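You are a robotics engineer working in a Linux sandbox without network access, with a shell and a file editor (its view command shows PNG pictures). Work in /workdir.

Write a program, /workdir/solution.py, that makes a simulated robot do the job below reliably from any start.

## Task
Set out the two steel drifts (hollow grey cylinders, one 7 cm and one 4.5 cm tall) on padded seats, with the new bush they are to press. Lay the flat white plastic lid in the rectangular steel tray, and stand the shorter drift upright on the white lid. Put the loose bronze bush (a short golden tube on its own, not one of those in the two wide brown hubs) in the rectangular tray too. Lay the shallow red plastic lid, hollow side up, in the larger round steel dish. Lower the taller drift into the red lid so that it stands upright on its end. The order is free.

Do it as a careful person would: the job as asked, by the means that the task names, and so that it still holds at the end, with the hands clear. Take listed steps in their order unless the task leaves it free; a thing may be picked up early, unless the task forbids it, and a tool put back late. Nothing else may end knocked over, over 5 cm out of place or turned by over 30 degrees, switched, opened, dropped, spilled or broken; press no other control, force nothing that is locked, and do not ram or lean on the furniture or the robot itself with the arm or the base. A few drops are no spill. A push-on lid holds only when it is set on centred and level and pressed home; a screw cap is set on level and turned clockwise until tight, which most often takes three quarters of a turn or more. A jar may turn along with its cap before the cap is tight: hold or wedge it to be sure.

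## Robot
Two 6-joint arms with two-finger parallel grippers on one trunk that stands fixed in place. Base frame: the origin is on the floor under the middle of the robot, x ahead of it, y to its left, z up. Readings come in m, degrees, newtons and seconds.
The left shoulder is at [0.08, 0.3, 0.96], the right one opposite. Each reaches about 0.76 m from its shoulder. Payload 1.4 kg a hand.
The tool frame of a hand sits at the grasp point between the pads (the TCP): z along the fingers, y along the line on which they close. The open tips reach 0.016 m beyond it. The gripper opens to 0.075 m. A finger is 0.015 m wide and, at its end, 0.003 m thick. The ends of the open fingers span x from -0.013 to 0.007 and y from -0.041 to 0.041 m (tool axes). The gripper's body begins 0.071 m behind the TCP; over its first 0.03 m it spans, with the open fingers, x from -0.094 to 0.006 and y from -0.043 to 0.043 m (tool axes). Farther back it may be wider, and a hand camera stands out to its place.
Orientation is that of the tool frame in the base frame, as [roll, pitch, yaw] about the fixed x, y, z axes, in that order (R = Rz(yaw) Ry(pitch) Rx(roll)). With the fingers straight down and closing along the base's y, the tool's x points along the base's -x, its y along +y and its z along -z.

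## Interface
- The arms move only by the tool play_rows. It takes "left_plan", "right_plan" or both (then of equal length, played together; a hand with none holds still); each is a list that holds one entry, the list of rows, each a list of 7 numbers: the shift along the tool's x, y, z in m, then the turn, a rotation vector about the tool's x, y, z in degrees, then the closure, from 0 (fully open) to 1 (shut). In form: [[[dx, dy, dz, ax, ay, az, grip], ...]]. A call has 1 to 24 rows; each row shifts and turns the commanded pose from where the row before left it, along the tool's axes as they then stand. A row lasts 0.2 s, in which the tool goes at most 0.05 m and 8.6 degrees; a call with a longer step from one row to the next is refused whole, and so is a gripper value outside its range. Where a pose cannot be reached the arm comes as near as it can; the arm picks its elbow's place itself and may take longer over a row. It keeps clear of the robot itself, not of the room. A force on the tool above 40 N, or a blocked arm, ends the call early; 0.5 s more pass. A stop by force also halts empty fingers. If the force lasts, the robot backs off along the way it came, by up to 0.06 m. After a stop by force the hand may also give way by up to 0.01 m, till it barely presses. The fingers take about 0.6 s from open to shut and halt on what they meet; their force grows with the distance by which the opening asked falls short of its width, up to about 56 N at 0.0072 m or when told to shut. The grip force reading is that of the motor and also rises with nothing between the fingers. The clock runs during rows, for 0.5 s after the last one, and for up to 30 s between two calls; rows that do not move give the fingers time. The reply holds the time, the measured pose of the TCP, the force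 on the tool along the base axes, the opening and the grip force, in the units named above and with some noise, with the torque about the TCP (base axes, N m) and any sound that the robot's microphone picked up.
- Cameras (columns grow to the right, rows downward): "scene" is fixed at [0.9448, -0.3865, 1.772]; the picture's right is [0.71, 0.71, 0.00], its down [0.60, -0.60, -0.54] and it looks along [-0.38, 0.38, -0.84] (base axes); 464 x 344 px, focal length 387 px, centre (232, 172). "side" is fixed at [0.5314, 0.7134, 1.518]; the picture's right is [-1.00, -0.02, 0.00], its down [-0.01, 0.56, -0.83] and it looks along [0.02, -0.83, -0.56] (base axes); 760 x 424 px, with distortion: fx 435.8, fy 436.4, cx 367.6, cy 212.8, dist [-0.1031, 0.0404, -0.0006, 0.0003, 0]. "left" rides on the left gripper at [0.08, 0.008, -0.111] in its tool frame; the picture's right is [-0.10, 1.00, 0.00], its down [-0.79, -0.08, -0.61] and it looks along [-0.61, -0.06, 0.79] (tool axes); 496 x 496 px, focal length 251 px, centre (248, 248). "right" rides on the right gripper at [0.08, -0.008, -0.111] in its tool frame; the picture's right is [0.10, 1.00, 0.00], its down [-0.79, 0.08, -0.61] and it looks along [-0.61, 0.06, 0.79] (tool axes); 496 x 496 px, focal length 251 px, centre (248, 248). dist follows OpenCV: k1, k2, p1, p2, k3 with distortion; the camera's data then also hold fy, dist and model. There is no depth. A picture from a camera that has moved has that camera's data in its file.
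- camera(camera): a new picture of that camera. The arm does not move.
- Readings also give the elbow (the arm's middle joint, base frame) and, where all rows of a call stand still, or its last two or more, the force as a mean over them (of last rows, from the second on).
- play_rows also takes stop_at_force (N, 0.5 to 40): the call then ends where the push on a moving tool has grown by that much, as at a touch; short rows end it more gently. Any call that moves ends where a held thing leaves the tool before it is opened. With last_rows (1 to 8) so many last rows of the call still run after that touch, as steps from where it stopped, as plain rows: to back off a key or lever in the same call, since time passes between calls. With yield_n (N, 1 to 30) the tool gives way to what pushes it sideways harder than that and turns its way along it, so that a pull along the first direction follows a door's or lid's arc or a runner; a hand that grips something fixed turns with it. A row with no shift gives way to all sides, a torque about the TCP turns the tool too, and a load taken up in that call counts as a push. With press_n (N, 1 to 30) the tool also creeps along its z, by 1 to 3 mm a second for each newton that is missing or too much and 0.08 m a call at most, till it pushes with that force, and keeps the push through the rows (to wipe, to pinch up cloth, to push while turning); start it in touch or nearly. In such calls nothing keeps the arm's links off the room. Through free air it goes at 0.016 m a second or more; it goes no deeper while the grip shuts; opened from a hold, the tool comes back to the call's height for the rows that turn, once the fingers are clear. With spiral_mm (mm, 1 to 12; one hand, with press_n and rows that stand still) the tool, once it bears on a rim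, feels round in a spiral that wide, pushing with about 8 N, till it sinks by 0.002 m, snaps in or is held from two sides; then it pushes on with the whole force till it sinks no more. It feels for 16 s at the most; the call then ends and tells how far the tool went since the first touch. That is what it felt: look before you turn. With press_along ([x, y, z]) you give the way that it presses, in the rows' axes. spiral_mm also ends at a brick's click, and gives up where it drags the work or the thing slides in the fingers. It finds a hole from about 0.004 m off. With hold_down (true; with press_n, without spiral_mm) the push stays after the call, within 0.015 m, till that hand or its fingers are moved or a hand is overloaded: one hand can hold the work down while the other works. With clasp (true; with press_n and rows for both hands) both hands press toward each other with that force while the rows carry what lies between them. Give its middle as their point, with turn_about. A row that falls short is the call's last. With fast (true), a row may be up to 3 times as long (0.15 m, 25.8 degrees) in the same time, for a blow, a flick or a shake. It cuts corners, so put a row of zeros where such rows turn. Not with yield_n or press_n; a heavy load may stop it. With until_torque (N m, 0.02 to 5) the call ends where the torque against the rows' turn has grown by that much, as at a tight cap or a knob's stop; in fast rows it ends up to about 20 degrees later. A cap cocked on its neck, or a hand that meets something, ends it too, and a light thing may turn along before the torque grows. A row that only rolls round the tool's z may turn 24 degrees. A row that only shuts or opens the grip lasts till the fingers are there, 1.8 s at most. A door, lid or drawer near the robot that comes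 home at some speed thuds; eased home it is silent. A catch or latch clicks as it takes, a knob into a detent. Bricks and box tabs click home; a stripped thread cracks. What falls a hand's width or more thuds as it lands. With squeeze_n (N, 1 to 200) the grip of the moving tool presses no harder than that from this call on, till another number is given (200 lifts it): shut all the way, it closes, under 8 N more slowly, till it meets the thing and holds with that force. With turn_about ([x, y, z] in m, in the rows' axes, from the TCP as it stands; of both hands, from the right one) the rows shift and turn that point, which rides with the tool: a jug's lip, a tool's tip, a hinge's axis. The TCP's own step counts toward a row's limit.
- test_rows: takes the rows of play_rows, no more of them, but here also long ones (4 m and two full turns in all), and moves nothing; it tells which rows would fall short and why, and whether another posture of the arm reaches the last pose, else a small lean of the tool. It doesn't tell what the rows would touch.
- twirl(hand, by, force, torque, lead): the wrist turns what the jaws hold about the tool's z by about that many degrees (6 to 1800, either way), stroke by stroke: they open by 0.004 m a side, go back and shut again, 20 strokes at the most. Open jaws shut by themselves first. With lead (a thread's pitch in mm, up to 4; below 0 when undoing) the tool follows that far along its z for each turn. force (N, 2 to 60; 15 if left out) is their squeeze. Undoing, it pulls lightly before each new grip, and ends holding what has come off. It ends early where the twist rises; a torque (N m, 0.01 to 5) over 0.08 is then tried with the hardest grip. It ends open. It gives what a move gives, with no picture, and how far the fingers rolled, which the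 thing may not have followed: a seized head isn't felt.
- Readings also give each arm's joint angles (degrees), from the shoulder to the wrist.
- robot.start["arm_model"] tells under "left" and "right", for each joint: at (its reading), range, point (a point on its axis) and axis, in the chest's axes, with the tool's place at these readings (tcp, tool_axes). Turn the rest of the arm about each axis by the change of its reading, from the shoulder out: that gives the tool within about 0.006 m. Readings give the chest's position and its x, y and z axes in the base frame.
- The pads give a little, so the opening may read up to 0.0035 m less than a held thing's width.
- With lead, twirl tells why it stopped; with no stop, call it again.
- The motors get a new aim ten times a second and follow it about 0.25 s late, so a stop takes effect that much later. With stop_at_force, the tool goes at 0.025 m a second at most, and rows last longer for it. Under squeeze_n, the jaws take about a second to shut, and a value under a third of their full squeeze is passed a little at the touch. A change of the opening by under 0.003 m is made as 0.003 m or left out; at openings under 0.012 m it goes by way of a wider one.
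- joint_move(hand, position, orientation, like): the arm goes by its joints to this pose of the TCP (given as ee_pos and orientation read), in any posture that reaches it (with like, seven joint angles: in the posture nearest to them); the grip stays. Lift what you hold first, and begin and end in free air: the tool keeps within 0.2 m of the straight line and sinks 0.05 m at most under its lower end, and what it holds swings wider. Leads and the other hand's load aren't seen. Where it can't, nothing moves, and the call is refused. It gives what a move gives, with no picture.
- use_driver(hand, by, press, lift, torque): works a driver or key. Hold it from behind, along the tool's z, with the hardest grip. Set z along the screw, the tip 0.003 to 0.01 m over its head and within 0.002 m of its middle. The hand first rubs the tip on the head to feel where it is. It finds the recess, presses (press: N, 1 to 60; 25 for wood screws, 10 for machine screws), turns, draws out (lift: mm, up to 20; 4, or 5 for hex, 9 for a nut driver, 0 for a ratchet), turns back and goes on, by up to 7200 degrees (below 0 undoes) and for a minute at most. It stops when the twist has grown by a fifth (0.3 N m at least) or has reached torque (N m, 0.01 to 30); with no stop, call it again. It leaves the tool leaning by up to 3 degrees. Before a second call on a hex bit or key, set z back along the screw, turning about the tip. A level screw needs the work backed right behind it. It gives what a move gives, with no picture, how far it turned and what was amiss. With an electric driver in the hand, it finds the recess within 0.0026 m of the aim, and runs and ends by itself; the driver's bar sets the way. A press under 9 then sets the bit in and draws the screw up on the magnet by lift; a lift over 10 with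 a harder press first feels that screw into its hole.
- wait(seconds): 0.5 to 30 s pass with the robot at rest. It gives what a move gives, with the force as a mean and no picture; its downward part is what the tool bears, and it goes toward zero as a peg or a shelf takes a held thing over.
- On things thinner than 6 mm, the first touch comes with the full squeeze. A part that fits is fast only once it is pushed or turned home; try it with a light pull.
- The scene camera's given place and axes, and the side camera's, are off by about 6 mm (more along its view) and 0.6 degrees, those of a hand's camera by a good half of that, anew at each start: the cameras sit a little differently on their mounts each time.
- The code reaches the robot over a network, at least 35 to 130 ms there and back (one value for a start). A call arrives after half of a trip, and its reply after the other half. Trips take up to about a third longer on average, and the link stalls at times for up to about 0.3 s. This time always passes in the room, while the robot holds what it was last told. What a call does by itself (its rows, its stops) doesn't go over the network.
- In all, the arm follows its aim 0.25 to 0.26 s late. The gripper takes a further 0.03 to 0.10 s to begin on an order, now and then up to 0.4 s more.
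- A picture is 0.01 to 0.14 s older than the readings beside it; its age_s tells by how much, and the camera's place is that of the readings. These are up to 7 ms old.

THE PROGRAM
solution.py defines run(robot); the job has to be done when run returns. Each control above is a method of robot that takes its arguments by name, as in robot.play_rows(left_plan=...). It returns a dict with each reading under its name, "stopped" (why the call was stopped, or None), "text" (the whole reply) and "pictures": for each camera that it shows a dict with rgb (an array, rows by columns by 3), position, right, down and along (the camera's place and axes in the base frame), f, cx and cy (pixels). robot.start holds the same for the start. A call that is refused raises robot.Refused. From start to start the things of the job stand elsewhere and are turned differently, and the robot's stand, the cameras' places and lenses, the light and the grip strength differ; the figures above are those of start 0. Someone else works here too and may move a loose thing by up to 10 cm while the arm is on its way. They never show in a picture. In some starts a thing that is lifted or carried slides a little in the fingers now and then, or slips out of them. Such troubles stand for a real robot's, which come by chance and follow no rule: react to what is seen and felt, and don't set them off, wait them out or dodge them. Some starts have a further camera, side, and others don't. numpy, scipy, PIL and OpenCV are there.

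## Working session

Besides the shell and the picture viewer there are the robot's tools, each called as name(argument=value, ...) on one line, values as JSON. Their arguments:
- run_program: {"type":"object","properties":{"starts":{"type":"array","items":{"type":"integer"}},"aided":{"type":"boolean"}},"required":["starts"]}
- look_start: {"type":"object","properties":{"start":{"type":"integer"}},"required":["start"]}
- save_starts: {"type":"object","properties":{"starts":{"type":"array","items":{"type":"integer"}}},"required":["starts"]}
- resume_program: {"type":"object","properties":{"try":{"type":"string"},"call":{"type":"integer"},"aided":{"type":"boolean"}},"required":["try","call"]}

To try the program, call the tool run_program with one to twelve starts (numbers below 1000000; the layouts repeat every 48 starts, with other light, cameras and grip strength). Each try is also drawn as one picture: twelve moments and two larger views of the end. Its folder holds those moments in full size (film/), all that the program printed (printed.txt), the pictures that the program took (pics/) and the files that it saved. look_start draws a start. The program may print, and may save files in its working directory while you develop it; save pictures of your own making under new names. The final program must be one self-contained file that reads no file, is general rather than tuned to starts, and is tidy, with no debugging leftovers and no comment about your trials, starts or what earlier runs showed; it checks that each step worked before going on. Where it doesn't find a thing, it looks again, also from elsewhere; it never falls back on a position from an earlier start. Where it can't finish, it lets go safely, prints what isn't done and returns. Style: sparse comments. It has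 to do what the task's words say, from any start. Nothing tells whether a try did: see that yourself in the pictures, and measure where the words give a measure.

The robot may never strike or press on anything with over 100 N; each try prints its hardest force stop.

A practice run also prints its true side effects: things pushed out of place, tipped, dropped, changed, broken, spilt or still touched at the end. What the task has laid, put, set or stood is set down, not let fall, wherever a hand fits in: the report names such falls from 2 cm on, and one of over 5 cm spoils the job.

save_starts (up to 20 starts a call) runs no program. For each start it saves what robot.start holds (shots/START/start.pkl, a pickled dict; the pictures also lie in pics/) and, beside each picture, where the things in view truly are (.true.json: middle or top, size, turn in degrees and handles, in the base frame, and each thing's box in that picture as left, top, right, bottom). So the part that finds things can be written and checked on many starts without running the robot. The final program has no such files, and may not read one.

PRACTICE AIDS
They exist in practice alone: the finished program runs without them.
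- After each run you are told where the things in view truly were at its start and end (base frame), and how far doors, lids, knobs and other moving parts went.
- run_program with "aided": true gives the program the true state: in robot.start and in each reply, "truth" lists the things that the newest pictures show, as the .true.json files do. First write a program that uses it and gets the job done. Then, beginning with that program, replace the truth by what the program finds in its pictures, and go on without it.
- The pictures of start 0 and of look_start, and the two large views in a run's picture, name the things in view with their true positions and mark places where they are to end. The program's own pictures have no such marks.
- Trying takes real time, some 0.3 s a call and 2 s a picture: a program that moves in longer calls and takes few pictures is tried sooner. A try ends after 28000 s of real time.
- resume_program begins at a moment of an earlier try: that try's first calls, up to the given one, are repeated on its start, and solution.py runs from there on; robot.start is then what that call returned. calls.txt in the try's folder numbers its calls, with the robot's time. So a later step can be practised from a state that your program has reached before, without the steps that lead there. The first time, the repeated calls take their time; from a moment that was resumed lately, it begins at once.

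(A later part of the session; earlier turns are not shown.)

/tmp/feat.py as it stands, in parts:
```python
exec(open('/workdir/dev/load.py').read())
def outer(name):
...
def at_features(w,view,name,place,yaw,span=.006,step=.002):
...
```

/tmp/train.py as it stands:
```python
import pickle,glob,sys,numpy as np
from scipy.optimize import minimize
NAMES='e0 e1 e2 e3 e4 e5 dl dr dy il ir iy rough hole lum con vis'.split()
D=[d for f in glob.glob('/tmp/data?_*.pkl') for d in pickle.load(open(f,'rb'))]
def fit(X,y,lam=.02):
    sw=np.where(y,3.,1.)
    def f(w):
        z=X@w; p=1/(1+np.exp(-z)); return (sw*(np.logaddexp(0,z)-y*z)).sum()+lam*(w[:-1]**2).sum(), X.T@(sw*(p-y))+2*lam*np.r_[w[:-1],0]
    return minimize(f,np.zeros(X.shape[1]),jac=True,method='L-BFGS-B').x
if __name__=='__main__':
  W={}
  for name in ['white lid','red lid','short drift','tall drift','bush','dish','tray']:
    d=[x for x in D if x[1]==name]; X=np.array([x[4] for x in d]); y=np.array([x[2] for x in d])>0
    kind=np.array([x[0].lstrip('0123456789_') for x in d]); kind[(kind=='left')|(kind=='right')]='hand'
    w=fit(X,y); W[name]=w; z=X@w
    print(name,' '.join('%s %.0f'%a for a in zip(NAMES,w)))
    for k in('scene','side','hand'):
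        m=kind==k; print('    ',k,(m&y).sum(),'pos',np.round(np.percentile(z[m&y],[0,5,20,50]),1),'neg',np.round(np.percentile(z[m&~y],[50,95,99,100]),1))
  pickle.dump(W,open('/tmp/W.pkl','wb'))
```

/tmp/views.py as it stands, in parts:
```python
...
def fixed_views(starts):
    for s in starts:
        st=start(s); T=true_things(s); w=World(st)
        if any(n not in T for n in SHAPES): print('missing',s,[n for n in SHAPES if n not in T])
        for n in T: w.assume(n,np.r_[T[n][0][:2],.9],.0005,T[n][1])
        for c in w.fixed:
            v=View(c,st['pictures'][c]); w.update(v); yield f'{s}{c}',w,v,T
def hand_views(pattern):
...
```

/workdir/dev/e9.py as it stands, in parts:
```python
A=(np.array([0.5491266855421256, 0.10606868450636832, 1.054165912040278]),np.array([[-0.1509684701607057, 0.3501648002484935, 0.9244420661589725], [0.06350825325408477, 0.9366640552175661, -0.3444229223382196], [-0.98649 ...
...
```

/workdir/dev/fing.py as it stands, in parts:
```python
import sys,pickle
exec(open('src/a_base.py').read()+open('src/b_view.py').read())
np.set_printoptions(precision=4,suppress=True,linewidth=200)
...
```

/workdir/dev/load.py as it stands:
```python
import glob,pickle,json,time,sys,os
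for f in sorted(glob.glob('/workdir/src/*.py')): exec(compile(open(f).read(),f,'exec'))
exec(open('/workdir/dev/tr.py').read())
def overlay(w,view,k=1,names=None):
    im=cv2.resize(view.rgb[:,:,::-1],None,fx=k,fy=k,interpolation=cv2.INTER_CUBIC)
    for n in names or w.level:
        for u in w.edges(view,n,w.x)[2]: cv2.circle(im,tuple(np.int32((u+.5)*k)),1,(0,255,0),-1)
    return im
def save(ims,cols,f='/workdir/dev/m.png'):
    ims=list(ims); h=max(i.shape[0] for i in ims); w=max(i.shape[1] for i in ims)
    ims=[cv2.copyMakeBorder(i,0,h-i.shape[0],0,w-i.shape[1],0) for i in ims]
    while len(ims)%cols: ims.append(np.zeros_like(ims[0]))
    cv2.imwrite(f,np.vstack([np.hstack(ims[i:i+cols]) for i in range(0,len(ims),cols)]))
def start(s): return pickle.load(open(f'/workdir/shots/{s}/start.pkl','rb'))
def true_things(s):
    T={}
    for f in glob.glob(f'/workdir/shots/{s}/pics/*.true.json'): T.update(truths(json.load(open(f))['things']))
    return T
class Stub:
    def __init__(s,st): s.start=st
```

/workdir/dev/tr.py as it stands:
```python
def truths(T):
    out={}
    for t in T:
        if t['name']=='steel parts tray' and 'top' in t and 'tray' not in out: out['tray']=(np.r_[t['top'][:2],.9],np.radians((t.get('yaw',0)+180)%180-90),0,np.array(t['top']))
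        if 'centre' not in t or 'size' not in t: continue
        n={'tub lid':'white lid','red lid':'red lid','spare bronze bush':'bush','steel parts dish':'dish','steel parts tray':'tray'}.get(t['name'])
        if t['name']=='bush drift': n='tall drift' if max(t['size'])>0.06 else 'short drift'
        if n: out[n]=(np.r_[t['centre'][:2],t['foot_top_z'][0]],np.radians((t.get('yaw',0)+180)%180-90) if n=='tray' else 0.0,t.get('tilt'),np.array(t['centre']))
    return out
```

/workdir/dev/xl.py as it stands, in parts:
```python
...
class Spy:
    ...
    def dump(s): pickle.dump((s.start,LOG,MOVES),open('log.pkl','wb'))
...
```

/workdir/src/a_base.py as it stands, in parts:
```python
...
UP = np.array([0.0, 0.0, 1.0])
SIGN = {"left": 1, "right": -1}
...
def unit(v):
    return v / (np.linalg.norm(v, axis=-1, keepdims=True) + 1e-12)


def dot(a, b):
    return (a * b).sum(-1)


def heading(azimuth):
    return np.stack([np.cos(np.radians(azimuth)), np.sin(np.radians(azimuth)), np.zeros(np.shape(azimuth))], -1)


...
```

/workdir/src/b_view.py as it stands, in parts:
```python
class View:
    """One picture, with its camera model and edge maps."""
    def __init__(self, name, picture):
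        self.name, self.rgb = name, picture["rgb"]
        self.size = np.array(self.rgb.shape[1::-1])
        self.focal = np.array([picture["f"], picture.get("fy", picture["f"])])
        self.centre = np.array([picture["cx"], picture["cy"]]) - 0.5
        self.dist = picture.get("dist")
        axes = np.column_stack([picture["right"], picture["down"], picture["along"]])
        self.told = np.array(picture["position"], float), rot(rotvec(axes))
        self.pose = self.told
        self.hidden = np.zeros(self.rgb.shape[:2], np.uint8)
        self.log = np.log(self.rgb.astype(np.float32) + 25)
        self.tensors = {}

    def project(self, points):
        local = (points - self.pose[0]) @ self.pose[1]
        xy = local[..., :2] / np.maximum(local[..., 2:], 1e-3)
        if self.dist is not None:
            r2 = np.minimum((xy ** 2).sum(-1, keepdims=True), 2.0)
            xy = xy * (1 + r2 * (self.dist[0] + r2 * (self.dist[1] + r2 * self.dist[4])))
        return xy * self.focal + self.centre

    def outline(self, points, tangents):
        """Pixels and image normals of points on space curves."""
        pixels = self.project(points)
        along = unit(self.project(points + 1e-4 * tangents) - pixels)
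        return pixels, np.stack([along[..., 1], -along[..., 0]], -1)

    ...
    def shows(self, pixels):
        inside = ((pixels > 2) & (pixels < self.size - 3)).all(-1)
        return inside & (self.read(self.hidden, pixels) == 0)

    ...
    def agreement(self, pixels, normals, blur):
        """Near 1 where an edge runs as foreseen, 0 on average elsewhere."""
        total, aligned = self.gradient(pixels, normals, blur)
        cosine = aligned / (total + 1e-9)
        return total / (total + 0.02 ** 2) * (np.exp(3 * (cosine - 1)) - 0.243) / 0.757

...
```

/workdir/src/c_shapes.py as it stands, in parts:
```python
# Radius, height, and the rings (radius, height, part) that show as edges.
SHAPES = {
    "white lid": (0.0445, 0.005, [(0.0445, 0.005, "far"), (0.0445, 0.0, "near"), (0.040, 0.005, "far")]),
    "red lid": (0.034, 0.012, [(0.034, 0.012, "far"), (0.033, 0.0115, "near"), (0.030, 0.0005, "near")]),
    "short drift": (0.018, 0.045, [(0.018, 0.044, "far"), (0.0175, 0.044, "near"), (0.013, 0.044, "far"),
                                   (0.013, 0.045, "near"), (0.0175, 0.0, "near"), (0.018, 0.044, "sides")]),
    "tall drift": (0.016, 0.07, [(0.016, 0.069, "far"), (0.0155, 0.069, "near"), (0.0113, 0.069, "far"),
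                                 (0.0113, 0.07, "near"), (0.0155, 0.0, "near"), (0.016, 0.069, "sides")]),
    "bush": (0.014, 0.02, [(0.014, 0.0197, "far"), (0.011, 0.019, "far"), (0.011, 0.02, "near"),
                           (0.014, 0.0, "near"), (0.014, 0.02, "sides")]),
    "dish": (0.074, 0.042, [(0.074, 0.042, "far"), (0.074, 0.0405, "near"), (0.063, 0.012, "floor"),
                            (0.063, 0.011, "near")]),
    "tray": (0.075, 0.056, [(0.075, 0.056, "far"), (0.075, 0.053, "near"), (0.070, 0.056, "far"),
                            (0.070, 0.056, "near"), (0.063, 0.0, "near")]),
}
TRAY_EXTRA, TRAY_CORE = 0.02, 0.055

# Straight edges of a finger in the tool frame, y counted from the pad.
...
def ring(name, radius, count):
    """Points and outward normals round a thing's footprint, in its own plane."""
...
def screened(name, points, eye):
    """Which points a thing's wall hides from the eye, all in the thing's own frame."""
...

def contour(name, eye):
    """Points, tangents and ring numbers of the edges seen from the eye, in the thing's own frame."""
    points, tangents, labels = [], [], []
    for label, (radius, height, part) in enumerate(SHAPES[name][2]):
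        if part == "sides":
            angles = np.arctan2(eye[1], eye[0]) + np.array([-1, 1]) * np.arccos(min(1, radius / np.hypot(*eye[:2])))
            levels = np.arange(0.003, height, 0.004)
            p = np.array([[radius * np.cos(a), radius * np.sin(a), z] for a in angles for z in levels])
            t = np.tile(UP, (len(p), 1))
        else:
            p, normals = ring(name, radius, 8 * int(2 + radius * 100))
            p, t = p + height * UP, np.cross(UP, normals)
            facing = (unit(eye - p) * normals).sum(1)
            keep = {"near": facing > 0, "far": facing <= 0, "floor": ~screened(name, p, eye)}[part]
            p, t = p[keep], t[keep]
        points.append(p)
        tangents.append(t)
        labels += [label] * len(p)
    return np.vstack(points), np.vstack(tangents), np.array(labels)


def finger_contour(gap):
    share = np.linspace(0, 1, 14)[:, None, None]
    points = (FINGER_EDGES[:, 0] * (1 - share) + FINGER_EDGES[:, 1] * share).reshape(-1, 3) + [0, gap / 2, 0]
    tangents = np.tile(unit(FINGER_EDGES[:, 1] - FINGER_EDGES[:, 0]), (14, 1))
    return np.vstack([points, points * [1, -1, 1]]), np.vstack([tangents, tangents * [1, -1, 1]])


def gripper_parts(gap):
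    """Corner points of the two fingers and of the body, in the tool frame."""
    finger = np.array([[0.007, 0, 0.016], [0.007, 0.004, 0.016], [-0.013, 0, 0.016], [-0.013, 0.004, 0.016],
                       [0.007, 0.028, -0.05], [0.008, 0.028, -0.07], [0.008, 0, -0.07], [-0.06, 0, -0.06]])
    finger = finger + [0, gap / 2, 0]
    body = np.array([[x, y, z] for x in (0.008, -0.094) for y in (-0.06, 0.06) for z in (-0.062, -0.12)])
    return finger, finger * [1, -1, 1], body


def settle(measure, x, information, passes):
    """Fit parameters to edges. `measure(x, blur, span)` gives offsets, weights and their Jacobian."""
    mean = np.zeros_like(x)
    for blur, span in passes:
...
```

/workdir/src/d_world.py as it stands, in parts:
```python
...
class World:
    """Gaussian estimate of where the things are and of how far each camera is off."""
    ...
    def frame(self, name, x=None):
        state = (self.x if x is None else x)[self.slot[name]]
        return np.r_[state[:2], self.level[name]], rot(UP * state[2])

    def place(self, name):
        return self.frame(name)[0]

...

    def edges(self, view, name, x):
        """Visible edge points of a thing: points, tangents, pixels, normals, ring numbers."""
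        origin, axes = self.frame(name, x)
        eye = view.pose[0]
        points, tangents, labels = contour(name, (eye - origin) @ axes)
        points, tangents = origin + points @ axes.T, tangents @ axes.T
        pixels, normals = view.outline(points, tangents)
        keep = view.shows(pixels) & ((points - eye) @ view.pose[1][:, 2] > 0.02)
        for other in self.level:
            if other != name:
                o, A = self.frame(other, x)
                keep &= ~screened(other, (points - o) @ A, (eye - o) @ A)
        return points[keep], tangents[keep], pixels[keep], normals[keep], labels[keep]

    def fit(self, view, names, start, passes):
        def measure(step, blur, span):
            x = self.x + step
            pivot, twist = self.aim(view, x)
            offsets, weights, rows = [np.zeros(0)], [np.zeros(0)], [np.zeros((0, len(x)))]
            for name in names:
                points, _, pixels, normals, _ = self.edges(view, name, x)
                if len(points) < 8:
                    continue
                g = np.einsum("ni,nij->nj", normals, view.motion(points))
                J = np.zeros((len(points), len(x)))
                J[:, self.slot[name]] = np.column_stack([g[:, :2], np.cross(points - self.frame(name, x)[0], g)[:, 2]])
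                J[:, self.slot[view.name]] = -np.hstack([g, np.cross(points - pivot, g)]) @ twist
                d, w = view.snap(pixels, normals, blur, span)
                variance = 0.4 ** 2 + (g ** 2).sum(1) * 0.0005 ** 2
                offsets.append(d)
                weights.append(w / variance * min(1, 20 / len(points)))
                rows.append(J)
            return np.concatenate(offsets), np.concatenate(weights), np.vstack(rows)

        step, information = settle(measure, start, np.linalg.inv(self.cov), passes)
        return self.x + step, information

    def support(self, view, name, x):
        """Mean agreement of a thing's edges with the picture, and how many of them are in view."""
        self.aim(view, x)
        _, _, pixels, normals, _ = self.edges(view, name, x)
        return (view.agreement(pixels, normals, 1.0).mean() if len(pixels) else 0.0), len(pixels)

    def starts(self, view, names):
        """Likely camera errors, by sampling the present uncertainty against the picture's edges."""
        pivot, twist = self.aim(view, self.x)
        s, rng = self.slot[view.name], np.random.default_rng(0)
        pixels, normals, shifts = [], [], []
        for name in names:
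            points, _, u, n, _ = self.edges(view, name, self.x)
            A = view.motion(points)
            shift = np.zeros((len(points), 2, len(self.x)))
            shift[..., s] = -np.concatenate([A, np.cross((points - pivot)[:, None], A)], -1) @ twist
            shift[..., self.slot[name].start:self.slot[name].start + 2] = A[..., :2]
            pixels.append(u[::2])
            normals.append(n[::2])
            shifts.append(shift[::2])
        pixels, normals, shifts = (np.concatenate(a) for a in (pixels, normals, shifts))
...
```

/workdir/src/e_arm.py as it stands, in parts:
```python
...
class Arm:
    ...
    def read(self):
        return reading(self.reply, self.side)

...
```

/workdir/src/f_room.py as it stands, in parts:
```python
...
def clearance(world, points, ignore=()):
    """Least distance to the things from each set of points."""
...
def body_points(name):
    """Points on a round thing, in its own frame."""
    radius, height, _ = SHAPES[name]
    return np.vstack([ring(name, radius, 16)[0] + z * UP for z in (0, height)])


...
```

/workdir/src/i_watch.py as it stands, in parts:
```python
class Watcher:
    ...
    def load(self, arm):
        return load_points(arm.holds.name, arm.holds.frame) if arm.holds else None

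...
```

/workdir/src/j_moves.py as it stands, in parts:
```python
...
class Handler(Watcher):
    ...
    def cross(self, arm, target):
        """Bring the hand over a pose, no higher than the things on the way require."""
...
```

```bash
cd /workdir && cat > /tmp/mine2.py <<'E'
exec(open('/tmp/feat.py').read()); exec(open('/tmp/views.py').read())
import itertools
data=[]; rng=np.random.default_rng(0)
w0=np.zeros(17); w0[:6]=1; w0[16]=-.2
part=int(sys.argv[1]); src=itertools.chain(fixed_views(range(part,60,2)),hand_views('runs/01[45]_*'))
for i,(tag,w,v,T) in enumerate(src):
    if v.name in SIGN and i%2!=part: continue
    for name in T:
        for k in range(5):
            p=w.place(name)+heading(rng.uniform(0,360))*(rng.uniform(.025,.1) if k else 0)
            if k and clearance(w,p+body_points(name)+.002*UP,[name])<0: continue
            P,F=at_features(w,v,name,p,0 if k else w.x[w.slot[name]][2],.004 if k else .001,.002 if k else .001)
            if F is None: continue
            j=(F@w0).argmax()
            if F[j,16]>.15: data.append((tag,name,-1 if k else 2,P[j],F[j]))
pickle.dump(data,open(f'/tmp/easy{part}.pkl','wb'))
E
export OMP_NUM_THREADS=1 OPENBLAS_NUM_THREADS=1; (python3 /tmp/mine2.py 0 & python3 /tmp/mine2.py 1; wait)
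cat > /tmp/train2.py <<'E'
exec(open('/tmp/train.py').read().split("if __name__")[0])
D=[d for d in D if d[2]==0]+[d for f in glob.glob('/tmp/easy?.pkl') for d in pickle.load(open(f,'rb'))]
def fit(X,y,sw,lam=.01):
    def f(w):
        z=X@w; p=1/(1+np.exp(-z)); return (sw*(np.logaddexp(0,z)-y*z)).sum()+lam*(w[:-1]**2).sum(), X.T@(sw*(p-y))+2*lam*np.r_[w[:-1],0]
    r=minimize(f,np.zeros(X.shape[1]),jac=True,method='L-BFGS-B'); return r.x,r.fun
for name in ['white lid','red lid','short drift','tall drift','bush','dish','tray']:
    d=[x for x in D if x[1]==name]; X=np.array([x[4] for x in d]); L=np.array([x[2] for x in d]); y=L>0
    X=np.column_stack([X,X[:,:6].sum(1)]); N=NAMES+['edge']
    kind=np.array([x[0].lstrip('0123456789_') for x in d]); kind[(kind=='left')|(kind=='right')]='hand'
    sw=np.where(y,2,np.where(L<0,1,.1)); use=[17,16]; w,base=fit(X[:,use],y,sw); hist=['edge %.0f'%base]
    for it in range(3):
        r=[(fit(X[:,[k]+use],y,sw)[1],k) for k in range(16) if k not in use]; f,k=min(r); use=[k]+use; hist.append('+%s %.0f'%(N[k],f))
    w,_=fit(X[:,use],y,sw); z=X[:,use]@w
    print(name,hist,' '.join('%s %.0f'%(N[k],a) for k,a in zip(use,w)))
    for k in('scene','side','hand'):
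        m=kind==k; print('    ',k,'pos',np.round(np.percentile(z[m&y],[0,5,20,50]),1),'moved',np.round(np.percentile(z[m&(L<0)],[50,95,100]),1),'hard',np.round(np.percentile(z[m&(L==0)],[50,95,100]),1),'edge pos',np.round(np.percentile(X[m&y,17]/X[m&y,16],[2,20,50]),2),'moved',np.round(np.percentile(X[m&(L<0),17]/X[m&(L<0),16],[50,98]),2))
E
python3 /tmp/train2.py
```

```text
white lid ['edge 336', '+lum 221', '+dy 161', '+hole 144'] hole -3 dy 10 lum 15 edge 17 vis -13
     scene pos [-1.  -0.1  1.4  3.8] moved [-7.1 -2.5 -1.6] hard [-7.9  3.5  6.3] edge pos [0.31 0.42 0.51] moved [-0.01  0.17]
     side pos [-0.4  0.3  1.7  3.9] moved [-8.1 -2.8 -0.8] hard [-5.5  3.5  7.5] edge pos [0.29 0.41 0.57] moved [-0.01  0.14]
     hand pos [-4.4  0.2  2.3  3.8] moved [-5.9 -1.   0.6] hard [-7.1 -0.7  5.7] edge pos [0.37 0.54 0.68] moved [0.05 0.44]
red lid ['edge 95', '+dr 53', '+dl 46', '+e0 44'] e0 8 dl -7 dr 11 edge 13 vis -19
     scene pos [-0.3  3.3  6.1  8.6] moved [-19.2 -10.6  -5.8] hard [-12.8  -4.6   3. ] edge pos [0.48 0.59 0.71] moved [0.01 0.13]
     side pos [2.3 3.8 5.7 8.9] moved [-19.5 -11.7  -3.9] hard [-13.2  -5.    2. ] edge pos [0.51 0.6  0.7 ] moved [-0.    0.22]
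     hand pos [-0.7  0.6  2.3  6.6] moved [-12.9  -1.8   1.7] hard [-11.2  -2.6   4.6] edge pos [0.33 0.61 0.68] moved [0.07 0.46]
short drift ['edge 326', '+dl 192', '+con 162', '+e4 153'] e4 17 con 11 dl -5 edge 12 vis -17
     scene pos [-0.8  1.3  4.2  6.5] moved [-12.1  -5.7  -0.2] hard [-5.7  2.   4.6] edge pos [0.32 0.55 0.61] moved [0.03 0.23]
     side pos [-1.   0.6  3.3  5.4] moved [-12.5  -4.8   0.7] hard [-4.1  2.2  4.8] edge pos [0.42 0.5  0.58] moved [0.03 0.24]
     hand pos [-2.5 -0.8  1.1  2.8] moved [-6.5 -0.1  3.3] hard [-5.7 -0.4  6.3] edge pos [0.14 0.39 0.51] moved [0.09 0.56]
tall drift ['edge 423', '+e0 375', '+ir 349', '+hole 337'] hole -1 ir -6 e0 -30 edge 18 vis -6
     scene pos [-2.3 -0.6  0.6  2.9] moved [-4.9 -1.9  1.3] hard [-1.1  2.3  4.5] edge pos [0.27 0.38 0.5 ] moved [0.03 0.27]
     side pos [-2.8 -1.   1.2  2.9] moved [-5.  -1.9  0.9] hard [-0.9  3.8  7.1] edge pos [0.21 0.4  0.57] moved [0.03 0.27]
     hand pos [-2.5 -1.1 -0.1  1.2] moved [-3.5  0.1  3.5] hard [-1.6  0.9  5. ] edge pos [0.22 0.32 0.42] moved [0.11 0.54]
bush ['edge 220', '+dy 32', '+dl 26', '+e0 24'] e0 11 dl -4 dy 18 edge 12 vis -16
     scene pos [ 0.3  3.5  7.7 10.3] moved [-15.9  -8.4  -3. ] hard [-7.9 -1.9  1.8] edge pos [0.38 0.52 0.6 ] moved [0.02 0.16]
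     side pos [ 2.3  4.8  8.  11.8] moved [-15.5  -9.2  -0.9] hard [-7.2 -1.8  3.3] edge pos [0.28 0.47 0.59] moved [0.02 0.22]
     hand pos [-0.6  1.8  5.2  8. ] moved [-14.1  -3.5  -1.4] hard [-8.7 -2.   2.2] edge pos [0.29 0.39 0.64] moved [0.06 0.28]
dish ['edge 287', '+il 248', '+dr 228', '+con 214'] con 12 dr 11 il 5 edge 21 vis -20
     scene pos [-0.9  1.   3.2  6.1] moved [-13.4  -4.9  -0.6] hard [-6.6  0.2  4. ] edge pos [0.36 0.48 0.58] moved [0.03 0.29]
     side pos [0.9 1.9 3.7 5.3] moved [-13.9  -5.7   3.5] hard [-6.6 -0.   5. ] edge pos [0.36 0.49 0.57] moved [0.   0.28]
     hand pos [-3.  -0.6  0.9  3.6] moved [-4.5  0.6  2.5] hard [-4.7  0.5  5.4] edge pos [0.27 0.43 0.55] moved [0.16 0.51]
tray ['edge 281', '+con 244', '+il 226', '+hole 212'] hole -2 il 4 con 14 edge 21 vis -23
     scene pos [2.6 4.  4.6 5.8] moved [-12.3  -2.4   0.5] hard [-6.5 -0.1  3.2] edge pos [0.63 0.7  0.76] moved [0.15 0.5 ]
     side pos [-1.4  1.4  4.2  5.6] moved [-15.   -6.1  -2.7] hard [-8.3 -1.5  2.5] edge pos [0.59 0.69 0.74] moved [0.08 0.39]
     hand pos [-3.7 -0.5  1.5  3. ] moved [-4.3  0.9  3.3] hard [-4.   1.5  5.6] edge pos [0.38 0.56 0.66] moved [0.26 0.64]
```

```bash
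cd /workdir && cat > /tmp/v5.py <<'E'
exec(open('/tmp/feat.py').read()); exec(open('/tmp/views.py').read())
V=[]
for tag,w,v,T in hand_views('runs/015_*'):
    V.append((tag,dict(x=w.x.copy(),level=dict(w.level)),v.name,v.rgb,v.pose,v.hidden,v.focal,v.centre,v.told,list(T)))
for tag,w,v,T in fixed_views(range(0,30)):
    V.append((tag,dict(x=w.x.copy(),level=dict(w.level)),v.name,v.rgb,v.pose,v.hidden,v.focal,v.centre,v.told,list(T),v.dist))
pickle.dump(V,open('/tmp/aligned.pkl','wb'))
E
cat > /tmp/al.py <<'E'
def aligned():
    w=World(start(0))
    for rec in pickle.load(open('/tmp/aligned.pkl','rb')):
        tag,S,name,rgb,pose,hid,foc,cen,told,T=rec[:10]
        v=View(name,dict(rgb=rgb,f=foc[0],fy=foc[1],cx=cen[0]+.5,cy=cen[1]+.5,dist=rec[10] if len(rec)>10 else None,position=told[0],right=told[1][:,0],down=told[1][:,1],along=told[1][:,2]))
        v.pose=pose; v.hidden=hid; w.x=S['x']; w.level=S['level']; yield tag,w,v,T
E
cat > /tmp/v6.py <<'E'
exec(open('/workdir/dev/load.py').read()); exec(open('/tmp/al.py').read())
ims=[]; rng=np.random.default_rng(1)
for name in sys.argv[1].split(','):
    C=[]
    for tag,w,v,T in aligned():
        if name in T and v.name in SIGN:
            P,_,u,n,lab=w.edges(v,name,w.x)
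            if len(u)>.8*len(contour(name,v.pose[0]-w.place(name))[0]):
                c=(u.max(0)+u.min(0))/2; s=(u.max(0)-u.min(0)).max()*.62; k=120/s
                M=np.array([[-k,0,120+k*c[0]],[0,-k,120+k*c[1]]]); im=cv2.warpAffine(v.rgb[:,:,::-1],M,(240,240),flags=cv2.INTER_CUBIC)
                for q,a in zip(u,v.agreement(u,n,1.0)): cv2.circle(im,tuple(np.int32(M@np.r_[q,1])),1,(0,255,0) if a>.4 else (0,0,255),-1)
                C.append(im)
    ims+=[C[i] for i in rng.permutation(len(C))[:7]]
save(ims,7)
E
rm -f dev/m.png; python3 /tmp/v5.py; python3 /tmp/v6.py "tall drift,short drift,tray,dish"
```

```text
(no output)
```

View /workdir/dev/m.png

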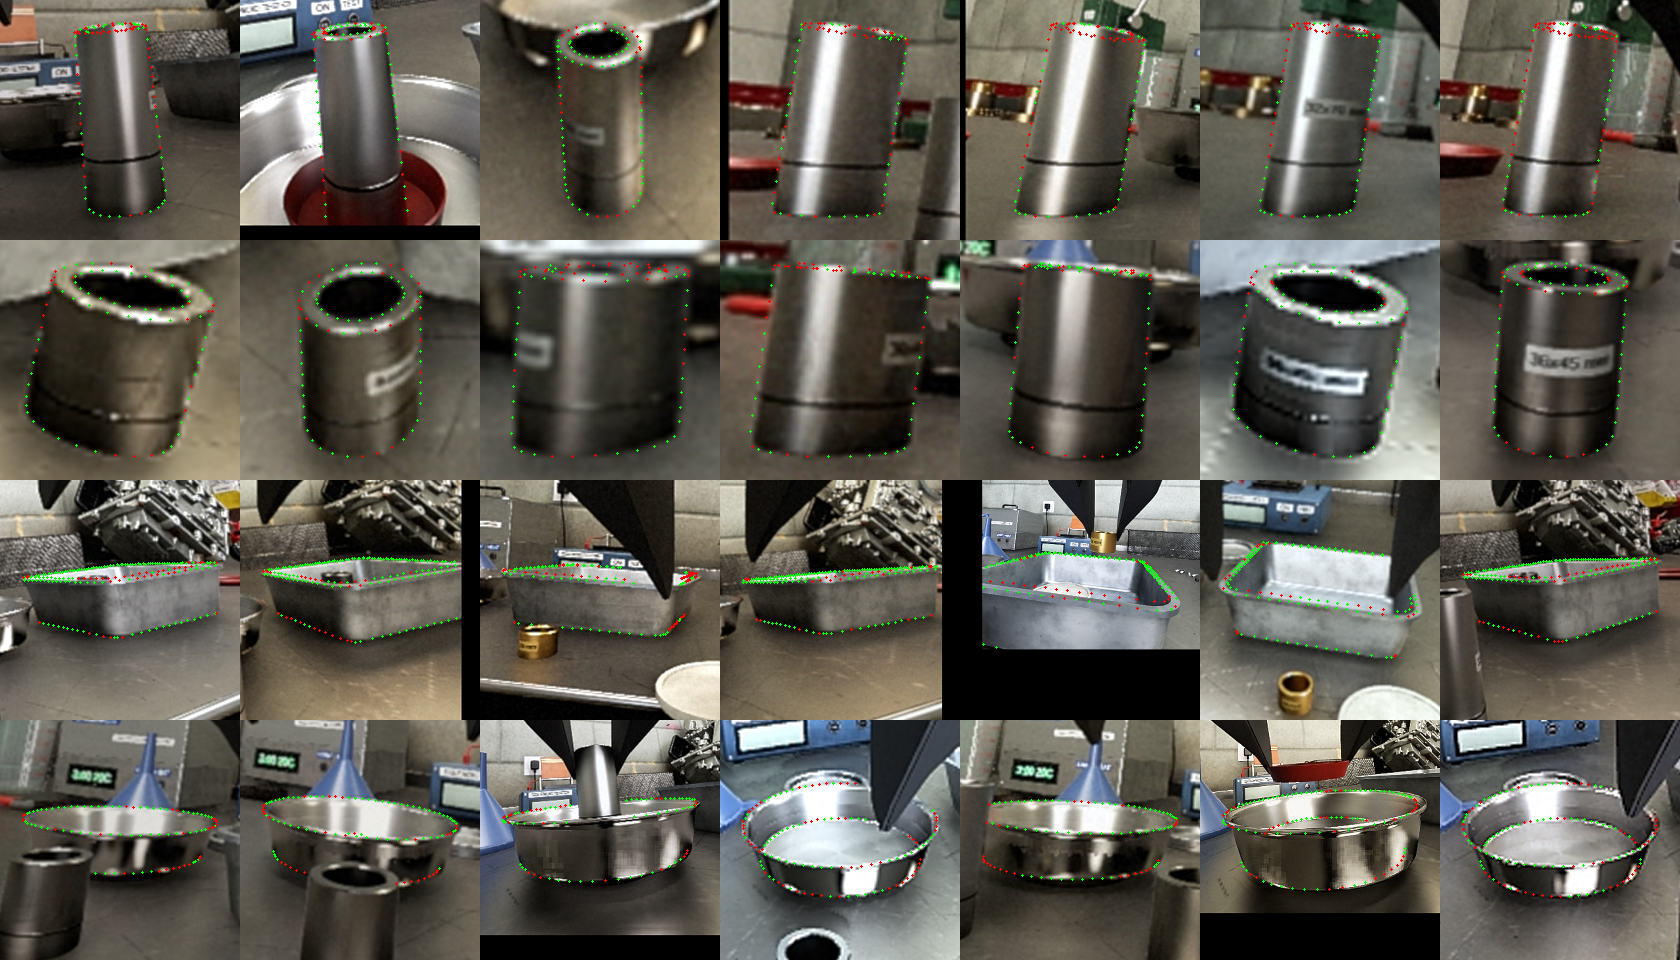

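```bash
cd /workdir && cat > /tmp/v7.py <<'E'
exec(open('/workdir/dev/load.py').read()); exec(open('/tmp/al.py').read())
ims=[]
VV=[(tag,dict(w.level),w.x.copy(),v,T,w) for tag,w,v,T in aligned() if v.name in SIGN]
for name in SHAPES:
    R,H,rings=SHAPES[name]
    rs=np.arange(R-.02,R+.0041,.0005); rs=rs[rs>.004]; hs=np.arange(-.003,H+.0041,.0005); maps=[]
    for part in('near','far'):
        acc=np.zeros((len(hs),len(rs))); cnt=np.zeros_like(acc)
        for tag,lv,x,v,T,w in VV:
            if name not in T: continue
            w.level=lv; w.x=x; o,A=w.frame(name); eye=(v.pose[0]-o)@A
            if np.linalg.norm(eye)>.36 or len(w.edges(v,name,x)[0])<20: continue
            P=np.array([ring(name,r,40)[0] for r in rs]); N=ring(name,R,40)[1]; t=np.cross(UP,N)
            d=unit(eye-P[-1]-H/2*UP); f=dot(d,N); k=(f>0 if part=='near' else f<=0)&(np.linalg.norm(np.cross(t,d),axis=1)>.45)
            if part=='far' and eye[2]<H+.03: continue
            Q=o+(P[None,:,k]+hs[:,None,None,None]*UP)@A.T; px,nm=v.outline(Q,t[k]@A.T); s=v.shows(px)
            acc+=(v.agreement(px,nm,1.0)*s).sum(-1); cnt+=s.sum(-1)
        v.tensors={}
        m=acc/np.maximum(cnt,1); im=cv2.applyColorMap(np.uint8(np.clip(m[::-1]*300,0,255)),cv2.COLORMAP_INFERNO); im=cv2.resize(im,None,fx=3,fy=3,interpolation=cv2.INTER_NEAREST)
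        for r,h,p in rings:
            if p==part or (p=='floor' and part=='far'): cv2.circle(im,(int((r-rs[0])/.0005*3+1),int((hs[-1]-h)/.0005*3+1)),3,(0,255,0),1)
        cv2.putText(im,name[:5]+part[0],(0,10),0,.4,(255,255,255)); ims.append(im)
        from scipy.ndimage import maximum_filter
        pk=np.argwhere((m==maximum_filter(m,7))&(m>.3)); pk=sorted(pk,key=lambda p:-m[tuple(p)])[:5]
        print(name,part,['r%.1f h%.1f %.2f'%(rs[j]*1e3,hs[i]*1e3,m[i,j]) for i,j in pk])
h=max(i.shape[0] for i in ims); cv2.imwrite('dev/m.png',np.hstack([cv2.copyMakeBorder(i,0,h-i.shape[0],0,4,0) for i in ims]))
E
rm -f dev/m.png; python3 /tmp/v7.py
```

```text
white lid near ['r43.0 h-2.0 0.50', 'r44.5 h4.5 0.41']
white lid far ['r44.5 h5.5 0.66', 'r41.0 h7.0 0.64']
red lid near ['r33.0 h11.5 0.76', 'r29.0 h-0.5 0.45', 'r32.5 h-0.5 0.42']
red lid far ['r33.5 h11.5 0.74', 'r27.5 h2.0 0.59']
short drift near ['r12.5 h44.5 0.62', 'r18.0 h-0.5 0.40']
short drift far ['r12.0 h44.0 0.58', 'r17.5 h44.5 0.55', 'r5.0 h46.0 0.46', 'r6.5 h39.5 0.32']
tall drift near ['r16.0 h0.0 0.54', 'r11.5 h70.0 0.51', 'r15.5 h19.5 0.40']
tall drift far ['r11.0 h69.5 0.65', 'r15.0 h70.5 0.63']
bush near ['r11.5 h20.0 0.74', 'r14.0 h-0.5 0.42']
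bush far ['r14.0 h20.0 0.62', 'r10.5 h19.0 0.62']
dish near ['r74.0 h41.0 0.62', 'r62.5 h10.5 0.40', 'r55.0 h-2.0 0.39', 'r57.5 h-1.0 0.39', 'r54.0 h3.0 0.32']
dish far ['r74.5 h42.0 0.71', 'r63.0 h13.0 0.38']
tray near ['r75.0 h55.5 0.62', 'r69.5 h53.0 0.62', 'r63.5 h1.0 0.61', 'r62.5 h-3.0 0.57', 'r74.5 h51.0 0.57']
tray far ['r75.5 h56.0 0.83', 'r70.0 h56.5 0.77']
```

View /workdir/dev/m.png

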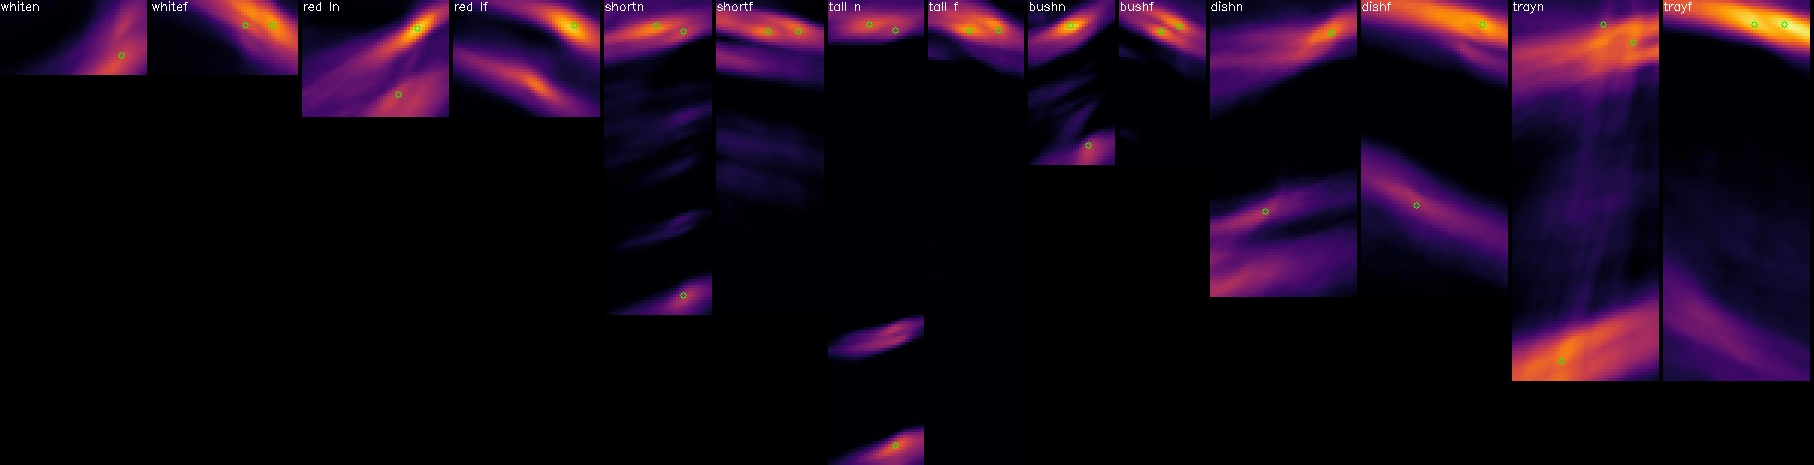

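```bash
cd /workdir && python3 - <<'E'
import re
p='src/c_shapes.py'; s=open(p).read()
a=s.index('# Radius, height, and the rings'); b=s.index('TRAY_EXTRA, TRAY_CORE')
s=s[:a]+'''# Radius, height, and the rings (radius, height, part) that show as edges.
SHAPES = {
    "tray": (0.075, 0.056, [(0.075, 0.056, "back"), (0.075, 0.054, "near"), (0.070, 0.056, "mouth"),
                            (0.063, 0.0, "foot")]),
    "dish": (0.074, 0.042, [(0.074, 0.042, "back"), (0.074, 0.041, "near"), (0.063, 0.0125, "floor"),
                            (0.063, 0.0107, "foot")]),
    "red lid": (0.034, 0.012, [(0.034, 0.0118, "back"), (0.033, 0.0115, "near"), (0.0275, 0.002, "floor"),
                               (0.030, 0.0, "foot")]),
    "white lid": (0.0445, 0.005, [(0.0445, 0.005, "back"), (0.040, 0.005, "far"), (0.0445, 0.0, "foot")]),
    "bush": (0.014, 0.02, [(0.014, 0.02, "back"), (0.011, 0.0195, "mouth"), (0.014, 0.0, "foot"),
                           (0.014, 0.02, "sides")]),
    "short drift": (0.018, 0.045, [(0.0178, 0.0443, "back"), (0.0175, 0.044, "near"), (0.0127, 0.0445, "mouth"),
                                   (0.0178, 0.0, "foot"), (0.018, 0.044, "sides")]),
    "tall drift": (0.016, 0.07, [(0.0155, 0.0697, "back"), (0.0155, 0.0693, "near"), (0.0113, 0.0697, "mouth"),
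                                 (0.016, 0.0197, "near"), (0.016, 0.0, "foot"), (0.016, 0.069, "sides")]),
}
'''+s[b:]
a=s.index('def contour(name, eye)'); b=s.index('def finger_contour')
s=s[:a]+'''def contour(name, eye):
    """Points and tangents of the edges seen from the eye, and which are on the outline, in the thing's own frame."""
    points, tangents, outer = [], [], []
    steep = unit(eye - SHAPES[name][1] * UP)[2] > 0.1
    for radius, height, part in SHAPES[name][2]:
        if part == "sides":
            angles = np.arctan2(eye[1], eye[0]) + np.array([-1, 1]) * np.arccos(min(1, radius / np.hypot(*eye[:2])))
            p = np.array([[radius * np.cos(a), radius * np.sin(a), z] for a in angles for z in np.arange(0.003, height, 0.004)])
            t, keep = np.tile(UP, (len(p), 1)), True
        else:
            p, normals = ring(name, radius, 8 * int(2 + radius * 100))
            p, t = p + height * UP, np.cross(UP, normals)
            near = dot(eye - p, normals) > 0
            keep = ~screened(name, p, eye) if part == "floor" else {
                "near": near, "foot": near, "back": ~near & (eye[2] > height), "far": ~near & steep, "mouth": steep}[part]
        keep = keep & (abs(dot(unit(eye - p), t)) < 0.92)
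        points.append(p[keep])
        tangents.append(t[keep])
        outer += [part in ("back", "foot", "sides")] * keep.sum()
    return np.vstack(points), np.vstack(tangents), np.array(outer, bool)


# Weights for: edges as foreseen; inside redder, yellower, brighter than outside; contrast; lightness; being in view.
LOOKS = {name: np.array([1, 0, 0, 0, 0, 0, -0.2]) * 15 for name in SHAPES}


def traits(view, name, places, points, tangents, outer, step):
    """What the picture shows along a thing's contour, summed for each place where it might be."""
    pixels, normals = view.outline(points, tangents)
    scale = view.focal[0] / np.linalg.norm(np.median(places, 0) - view.pose[0])
    seen = view.shows(pixels) & ((points - view.pose[0]) @ view.pose[1][:, 2] > 0.03)
    edges = view.agreement(pixels, normals, np.clip(round(1.2 * scale * step) / 2, 1, 3))
    pixels, normals = pixels[:, outer], normals[:, outer]
    inward = view.project(places + SHAPES[name][1] / 2 * UP)[:, None] - pixels
    normals = normals * np.sign(dot(normals, inward))[..., None] * max(1.8, 0.004 * scale)
    inside, outside = view.read(view.smooth, pixels + normals), view.read(view.smooth, pixels - normals)
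    red, green, blue = np.moveaxis(inside - outside, -1, 0)
    light = (red + green + blue) / 3
    colours = np.tanh([(red - green) / 0.25, (green - blue) / 0.2, light / 0.2, abs(light) / 0.15, inside.mean(-1) - 4.8])
    colours = (colours * seen[:, outer]).sum(-1) * len(outer) / max(1, outer.sum())
    return np.column_stack([(edges * seen).sum(1), *colours, seen.sum(1)])


'''+s[b:]
open(p,'w').write(s)
p='src/b_view.py'; s=open(p).read()
s=s.replace("        self.tensors = {}\n","        self.smooth = cv2.GaussianBlur(self.log, (0, 0), 1.0)\n        self.tensors = {}\n")
open(p,'w').write(s)
p='src/d_world.py'; s=open(p).read()
a=s.index('    def edges(self'); b=s.index('    def fit(self')
s=s[:a]+'''    def exposed(self, view, name, origin, axes, x=None):
        """The contour of a thing at this place that no other thing hides, and the whole contour's size."""
        eye = view.pose[0]
        points, tangents, outer = contour(name, (eye - origin) @ axes)
        points, tangents = origin + points @ axes.T, tangents @ axes.T
        keep = (points - eye) @ view.pose[1][:, 2] > 0.03
        for other in self.level:
            if other != name:
                o, A = self.frame(other, x)
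                keep &= ~screened(other, (points - o) @ A, (eye - o) @ A)
        return points[keep], tangents[keep], outer[keep], max(1, len(keep))

    def edges(self, view, name, x):
        """Visible edge points of a thing, with their pixels and image normals."""
        points, tangents, _, _ = self.exposed(view, name, *self.frame(name, x), x)
        pixels, normals = view.outline(points, tangents)
        keep = view.shows(pixels)
        return points[keep], pixels[keep], normals[keep]

    def evidence(self, view, name, origin, axes, span=0.0):
        """Log odds that the thing is within `span` of this place, and the likeliest shift."""
        points, tangents, outer, size = self.exposed(view, name, origin, axes)
        shifts = np.mgrid[-span:span + 1e-6:0.002, -span:span + 1e-6:0.002, 0:1].reshape(3, -1).T
        found = traits(view, name, origin + shifts, points + shifts[:, None], tangents, outer, 0.002) / size
        self.last_traits = found[(found @ LOOKS[name]).argmax()]
        odds = found @ LOOKS[name]
        return odds.max(), shifts[odds.argmax()]

'''+s[b:]
s=s.replace("points, _, pixels, normals, _ = self.edges(view, name, x)","points, pixels, normals = self.edges(view, name, x)")
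s=s.replace("_, _, pixels, normals, _ = self.edges(view, name, x)","_, pixels, normals = self.edges(view, name, x)")
s=s.replace("points, _, u, n, _ = self.edges(view, name, self.x)","points, u, n = self.edges(view, name, self.x)")
open(p,'w').write(s)
s=open('dev/load.py').read().replace("w.edges(view,n,w.x)[2]","w.edges(view,n,w.x)[1]"); open('dev/load.py','w').write(s)
E
cat > /tmp/mine3.py <<'E'
exec(open('/workdir/dev/load.py').read()); exec(open('/tmp/views.py').read())
import itertools
H={}
for f in glob.glob('/tmp/data?_a.pkl'):
    for tag,name,lab,p,F in pickle.load(open(f,'rb')):
        if not lab: H.setdefault((tag,name),[]).append(p)
data=[]; rng=np.random.default_rng(0)
part=int(sys.argv[1]); src=itertools.chain(fixed_views(range(part,60,2)),hand_views('runs/01[45]_*'))
for i,(tag,w,v,T) in enumerate(src):
    if v.name in SIGN and i%2!=part: continue
    for name in T:
        o,A=w.frame(name)
        C=[(o,1,0.0)]+[(o+heading(rng.uniform(0,360))*rng.uniform(.025,.1),-1,.004) for k in range(4)]+[(p,0,.002) for p in H.get((tag,name),[])]
        for p,lab,span in C:
            if lab<1 and clearance(w,p+body_points(name)+.002*UP,[name])<0: continue
            w.evidence(v,name,p,A,span); F=w.last_traits
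            if F[-1]>.15: data.append((tag,name,lab,p,F))
pickle.dump(data,open(f'/tmp/set{part}.pkl','wb'))
E
cat > /tmp/train3.py <<'E'
import pickle,glob,numpy as np
from scipy.optimize import minimize
D=[d for f in glob.glob('/tmp/set?.pkl') for d in pickle.load(open(f,'rb'))]
N='edge red yellow light con lum vis'.split()
def fit(X,y,sw,lam=.01):
    def f(w):
        z=X@w; p=1/(1+np.exp(-z)); return (sw*(np.logaddexp(0,z)-y*z)).sum()+lam*(w[:-1]**2).sum(), X.T@(sw*(p-y))+2*lam*np.r_[w[:-1],0]
    r=minimize(f,np.zeros(X.shape[1]),jac=True,method='L-BFGS-B'); return r.x,r.fun
USE={'white lid':[0,2,4,5,6],'red lid':[0,1,6],'short drift':[0,3,4,6],'tall drift':[0,6],'bush':[0,2,6],'dish':[0,4,6],'tray':[0,4,6]}
for name,use in USE.items():
    d=[x for x in D if x[1]==name]; X=np.array([x[4] for x in d]); L=np.array([x[2] for x in d]); y=L>0
    kind=np.array([x[0].lstrip('0123456789_') for x in d]); kind[(kind=='left')|(kind=='right')]='hand'
    sw=np.where(y,3,np.where(L<0,1,.1)); w,f=fit(X[:,use],y,sw); z=X[:,use]@w; wa,fa=fit(X,y,sw)
    print(name,' '.join('%s %.1f'%(N[k],a) for k,a in zip(use,w)),'loss %.0f all %.0f'%(f,fa),np.round(wa))
    for k in('scene','side','hand'):
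        m=kind==k; print('    ',k,'pos',np.round(np.percentile(z[m&y],[0,5,20,50]),1),'moved',np.round(np.percentile(z[m&(L<0)],[50,95,100]),1),'hard',np.round(np.percentile(z[m&(L==0)],[50,95,100]),1))
E
export OMP_NUM_THREADS=1 OPENBLAS_NUM_THREADS=1; (python3 /tmp/mine3.py 0 & python3 /tmp/mine3.py 1; wait); python3 /tmp/train3.py
```

```text
white lid edge 5.2 yellow 14.9 con 15.0 lum 17.9 vis -18.5 loss 155 all 140 [  5. -11.  16.  -4.  18.  21. -21.]
     scene pos [0.1 1.5 3.  4.9] moved [-6.5 -1.7  2. ] hard [-8.   4.1  7.9]
     side pos [-0.9  0.5  2.7  5.4] moved [-7.2 -2.5 -0.7] hard [-5.5  3.3  5.9]
     hand pos [-1.   0.2  1.9  4.7] moved [-4.7 -0.3  2.1] hard [-6.5  2.   9.8]
red lid edge 14.9 red 12.5 vis -14.3 loss 73 all 50 [  9.  13.   3.  -6.   7.  -5. -23.]
     scene pos [0.9 2.7 5.  7.4] moved [-14.5  -8.5  -3.4] hard [-9.1 -3.7 -0.3]
     side pos [2.1 4.6 5.6 7.8] moved [-14.4  -9.4  -2.6] hard [-9.1 -5.4 -1.2]
     hand pos [-0.9  0.   2.5  5.8] moved [-8.6 -0.9  3.4] hard [-6.3  1.2  7.9]
short drift edge 15.6 light -5.9 con 7.2 vis -14.3 loss 200 all 188 [ 17.  -9.  10.  -5.   6.  -2. -14.]
     scene pos [-0.7  1.6  4.7  6.9] moved [-10.9  -3.6   1.7] hard [-6.4  2.3  5.3]
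     side pos [-0.2  1.   3.2  5.3] moved [-11.3  -5.9   2.8] hard [-3.4  2.4  4.8]
     hand pos [-2.8 -0.5  1.6  3.4] moved [-5.   0.3  2.9] hard [-2.5  2.3  4.9]
tall drift edge 17.7 vis -5.2 loss 389 all 319 [17. -3. -5. -0.  1. -3. -7.]
     scene pos [-2.  -1.3  0.4  2.6] moved [-4.8 -2.3 -0.4] hard [-0.7  0.8  2.7]
     side pos [-3.  -0.6  1.3  3.5] moved [-4.6 -2.3 -0.9] hard [-0.7  1.   4.1]
     hand pos [-0.1  0.8  1.6  2.9] moved [-2.3  1.1  4.7] hard [0.3 3.1 5.3]
bush edge 15.1 yellow 15.5 vis -12.3 loss 52 all 34 [ 11.   4.  15.  -5.   2.   4. -15.]
     scene pos [-0.8  2.5  6.   8.6] moved [-11.5  -3.7  -0.9] hard [-5.  -1.6  3.7]
     side pos [1.3 3.8 6.7 9.5] moved [-12.   -6.8  -2. ] hard [-4.7 -1.   2.1]
     hand pos [-1.   1.   4.8  7.9] moved [-10.8  -2.6  -0.2] hard [-4.4  1.4  6.2]
dish edge 17.5 con 11.7 vis -16.4 loss 375 all 342 [ 16.   1.  -0.   3.  10.   0. -16.]
     scene pos [-1.2 -0.1  2.   4.4] moved [-10.9  -3.7   3. ] hard [-4.8  1.5  3.9]
     side pos [-1.1  0.5  2.1  3. ] moved [-9.9 -2.6  2.3] hard [-5.   1.4  3.4]
     hand pos [-1.6 -0.2  1.4  2.6] moved [-2.8  1.8  3.8] hard [-1.8  2.2  6.4]
tray edge 19.6 con 6.8 vis -15.2 loss 311 all 308 [ 20.   3.  -3.  -0.   6.  -1. -15.]
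     scene pos [2.9 3.2 4.5 5.3] moved [-9.7 -1.6  1.4] hard [-6.1 -0.3  1.6]
     side pos [-0.4  1.6  3.9  5. ] moved [-10.   -3.5   0.4] hard [-5.7 -0.5  2.6]
     hand pos [-1.6  0.1  1.3  2.6] moved [-2.6  3.   6.6] hard [-3.   3.   8.4]
```

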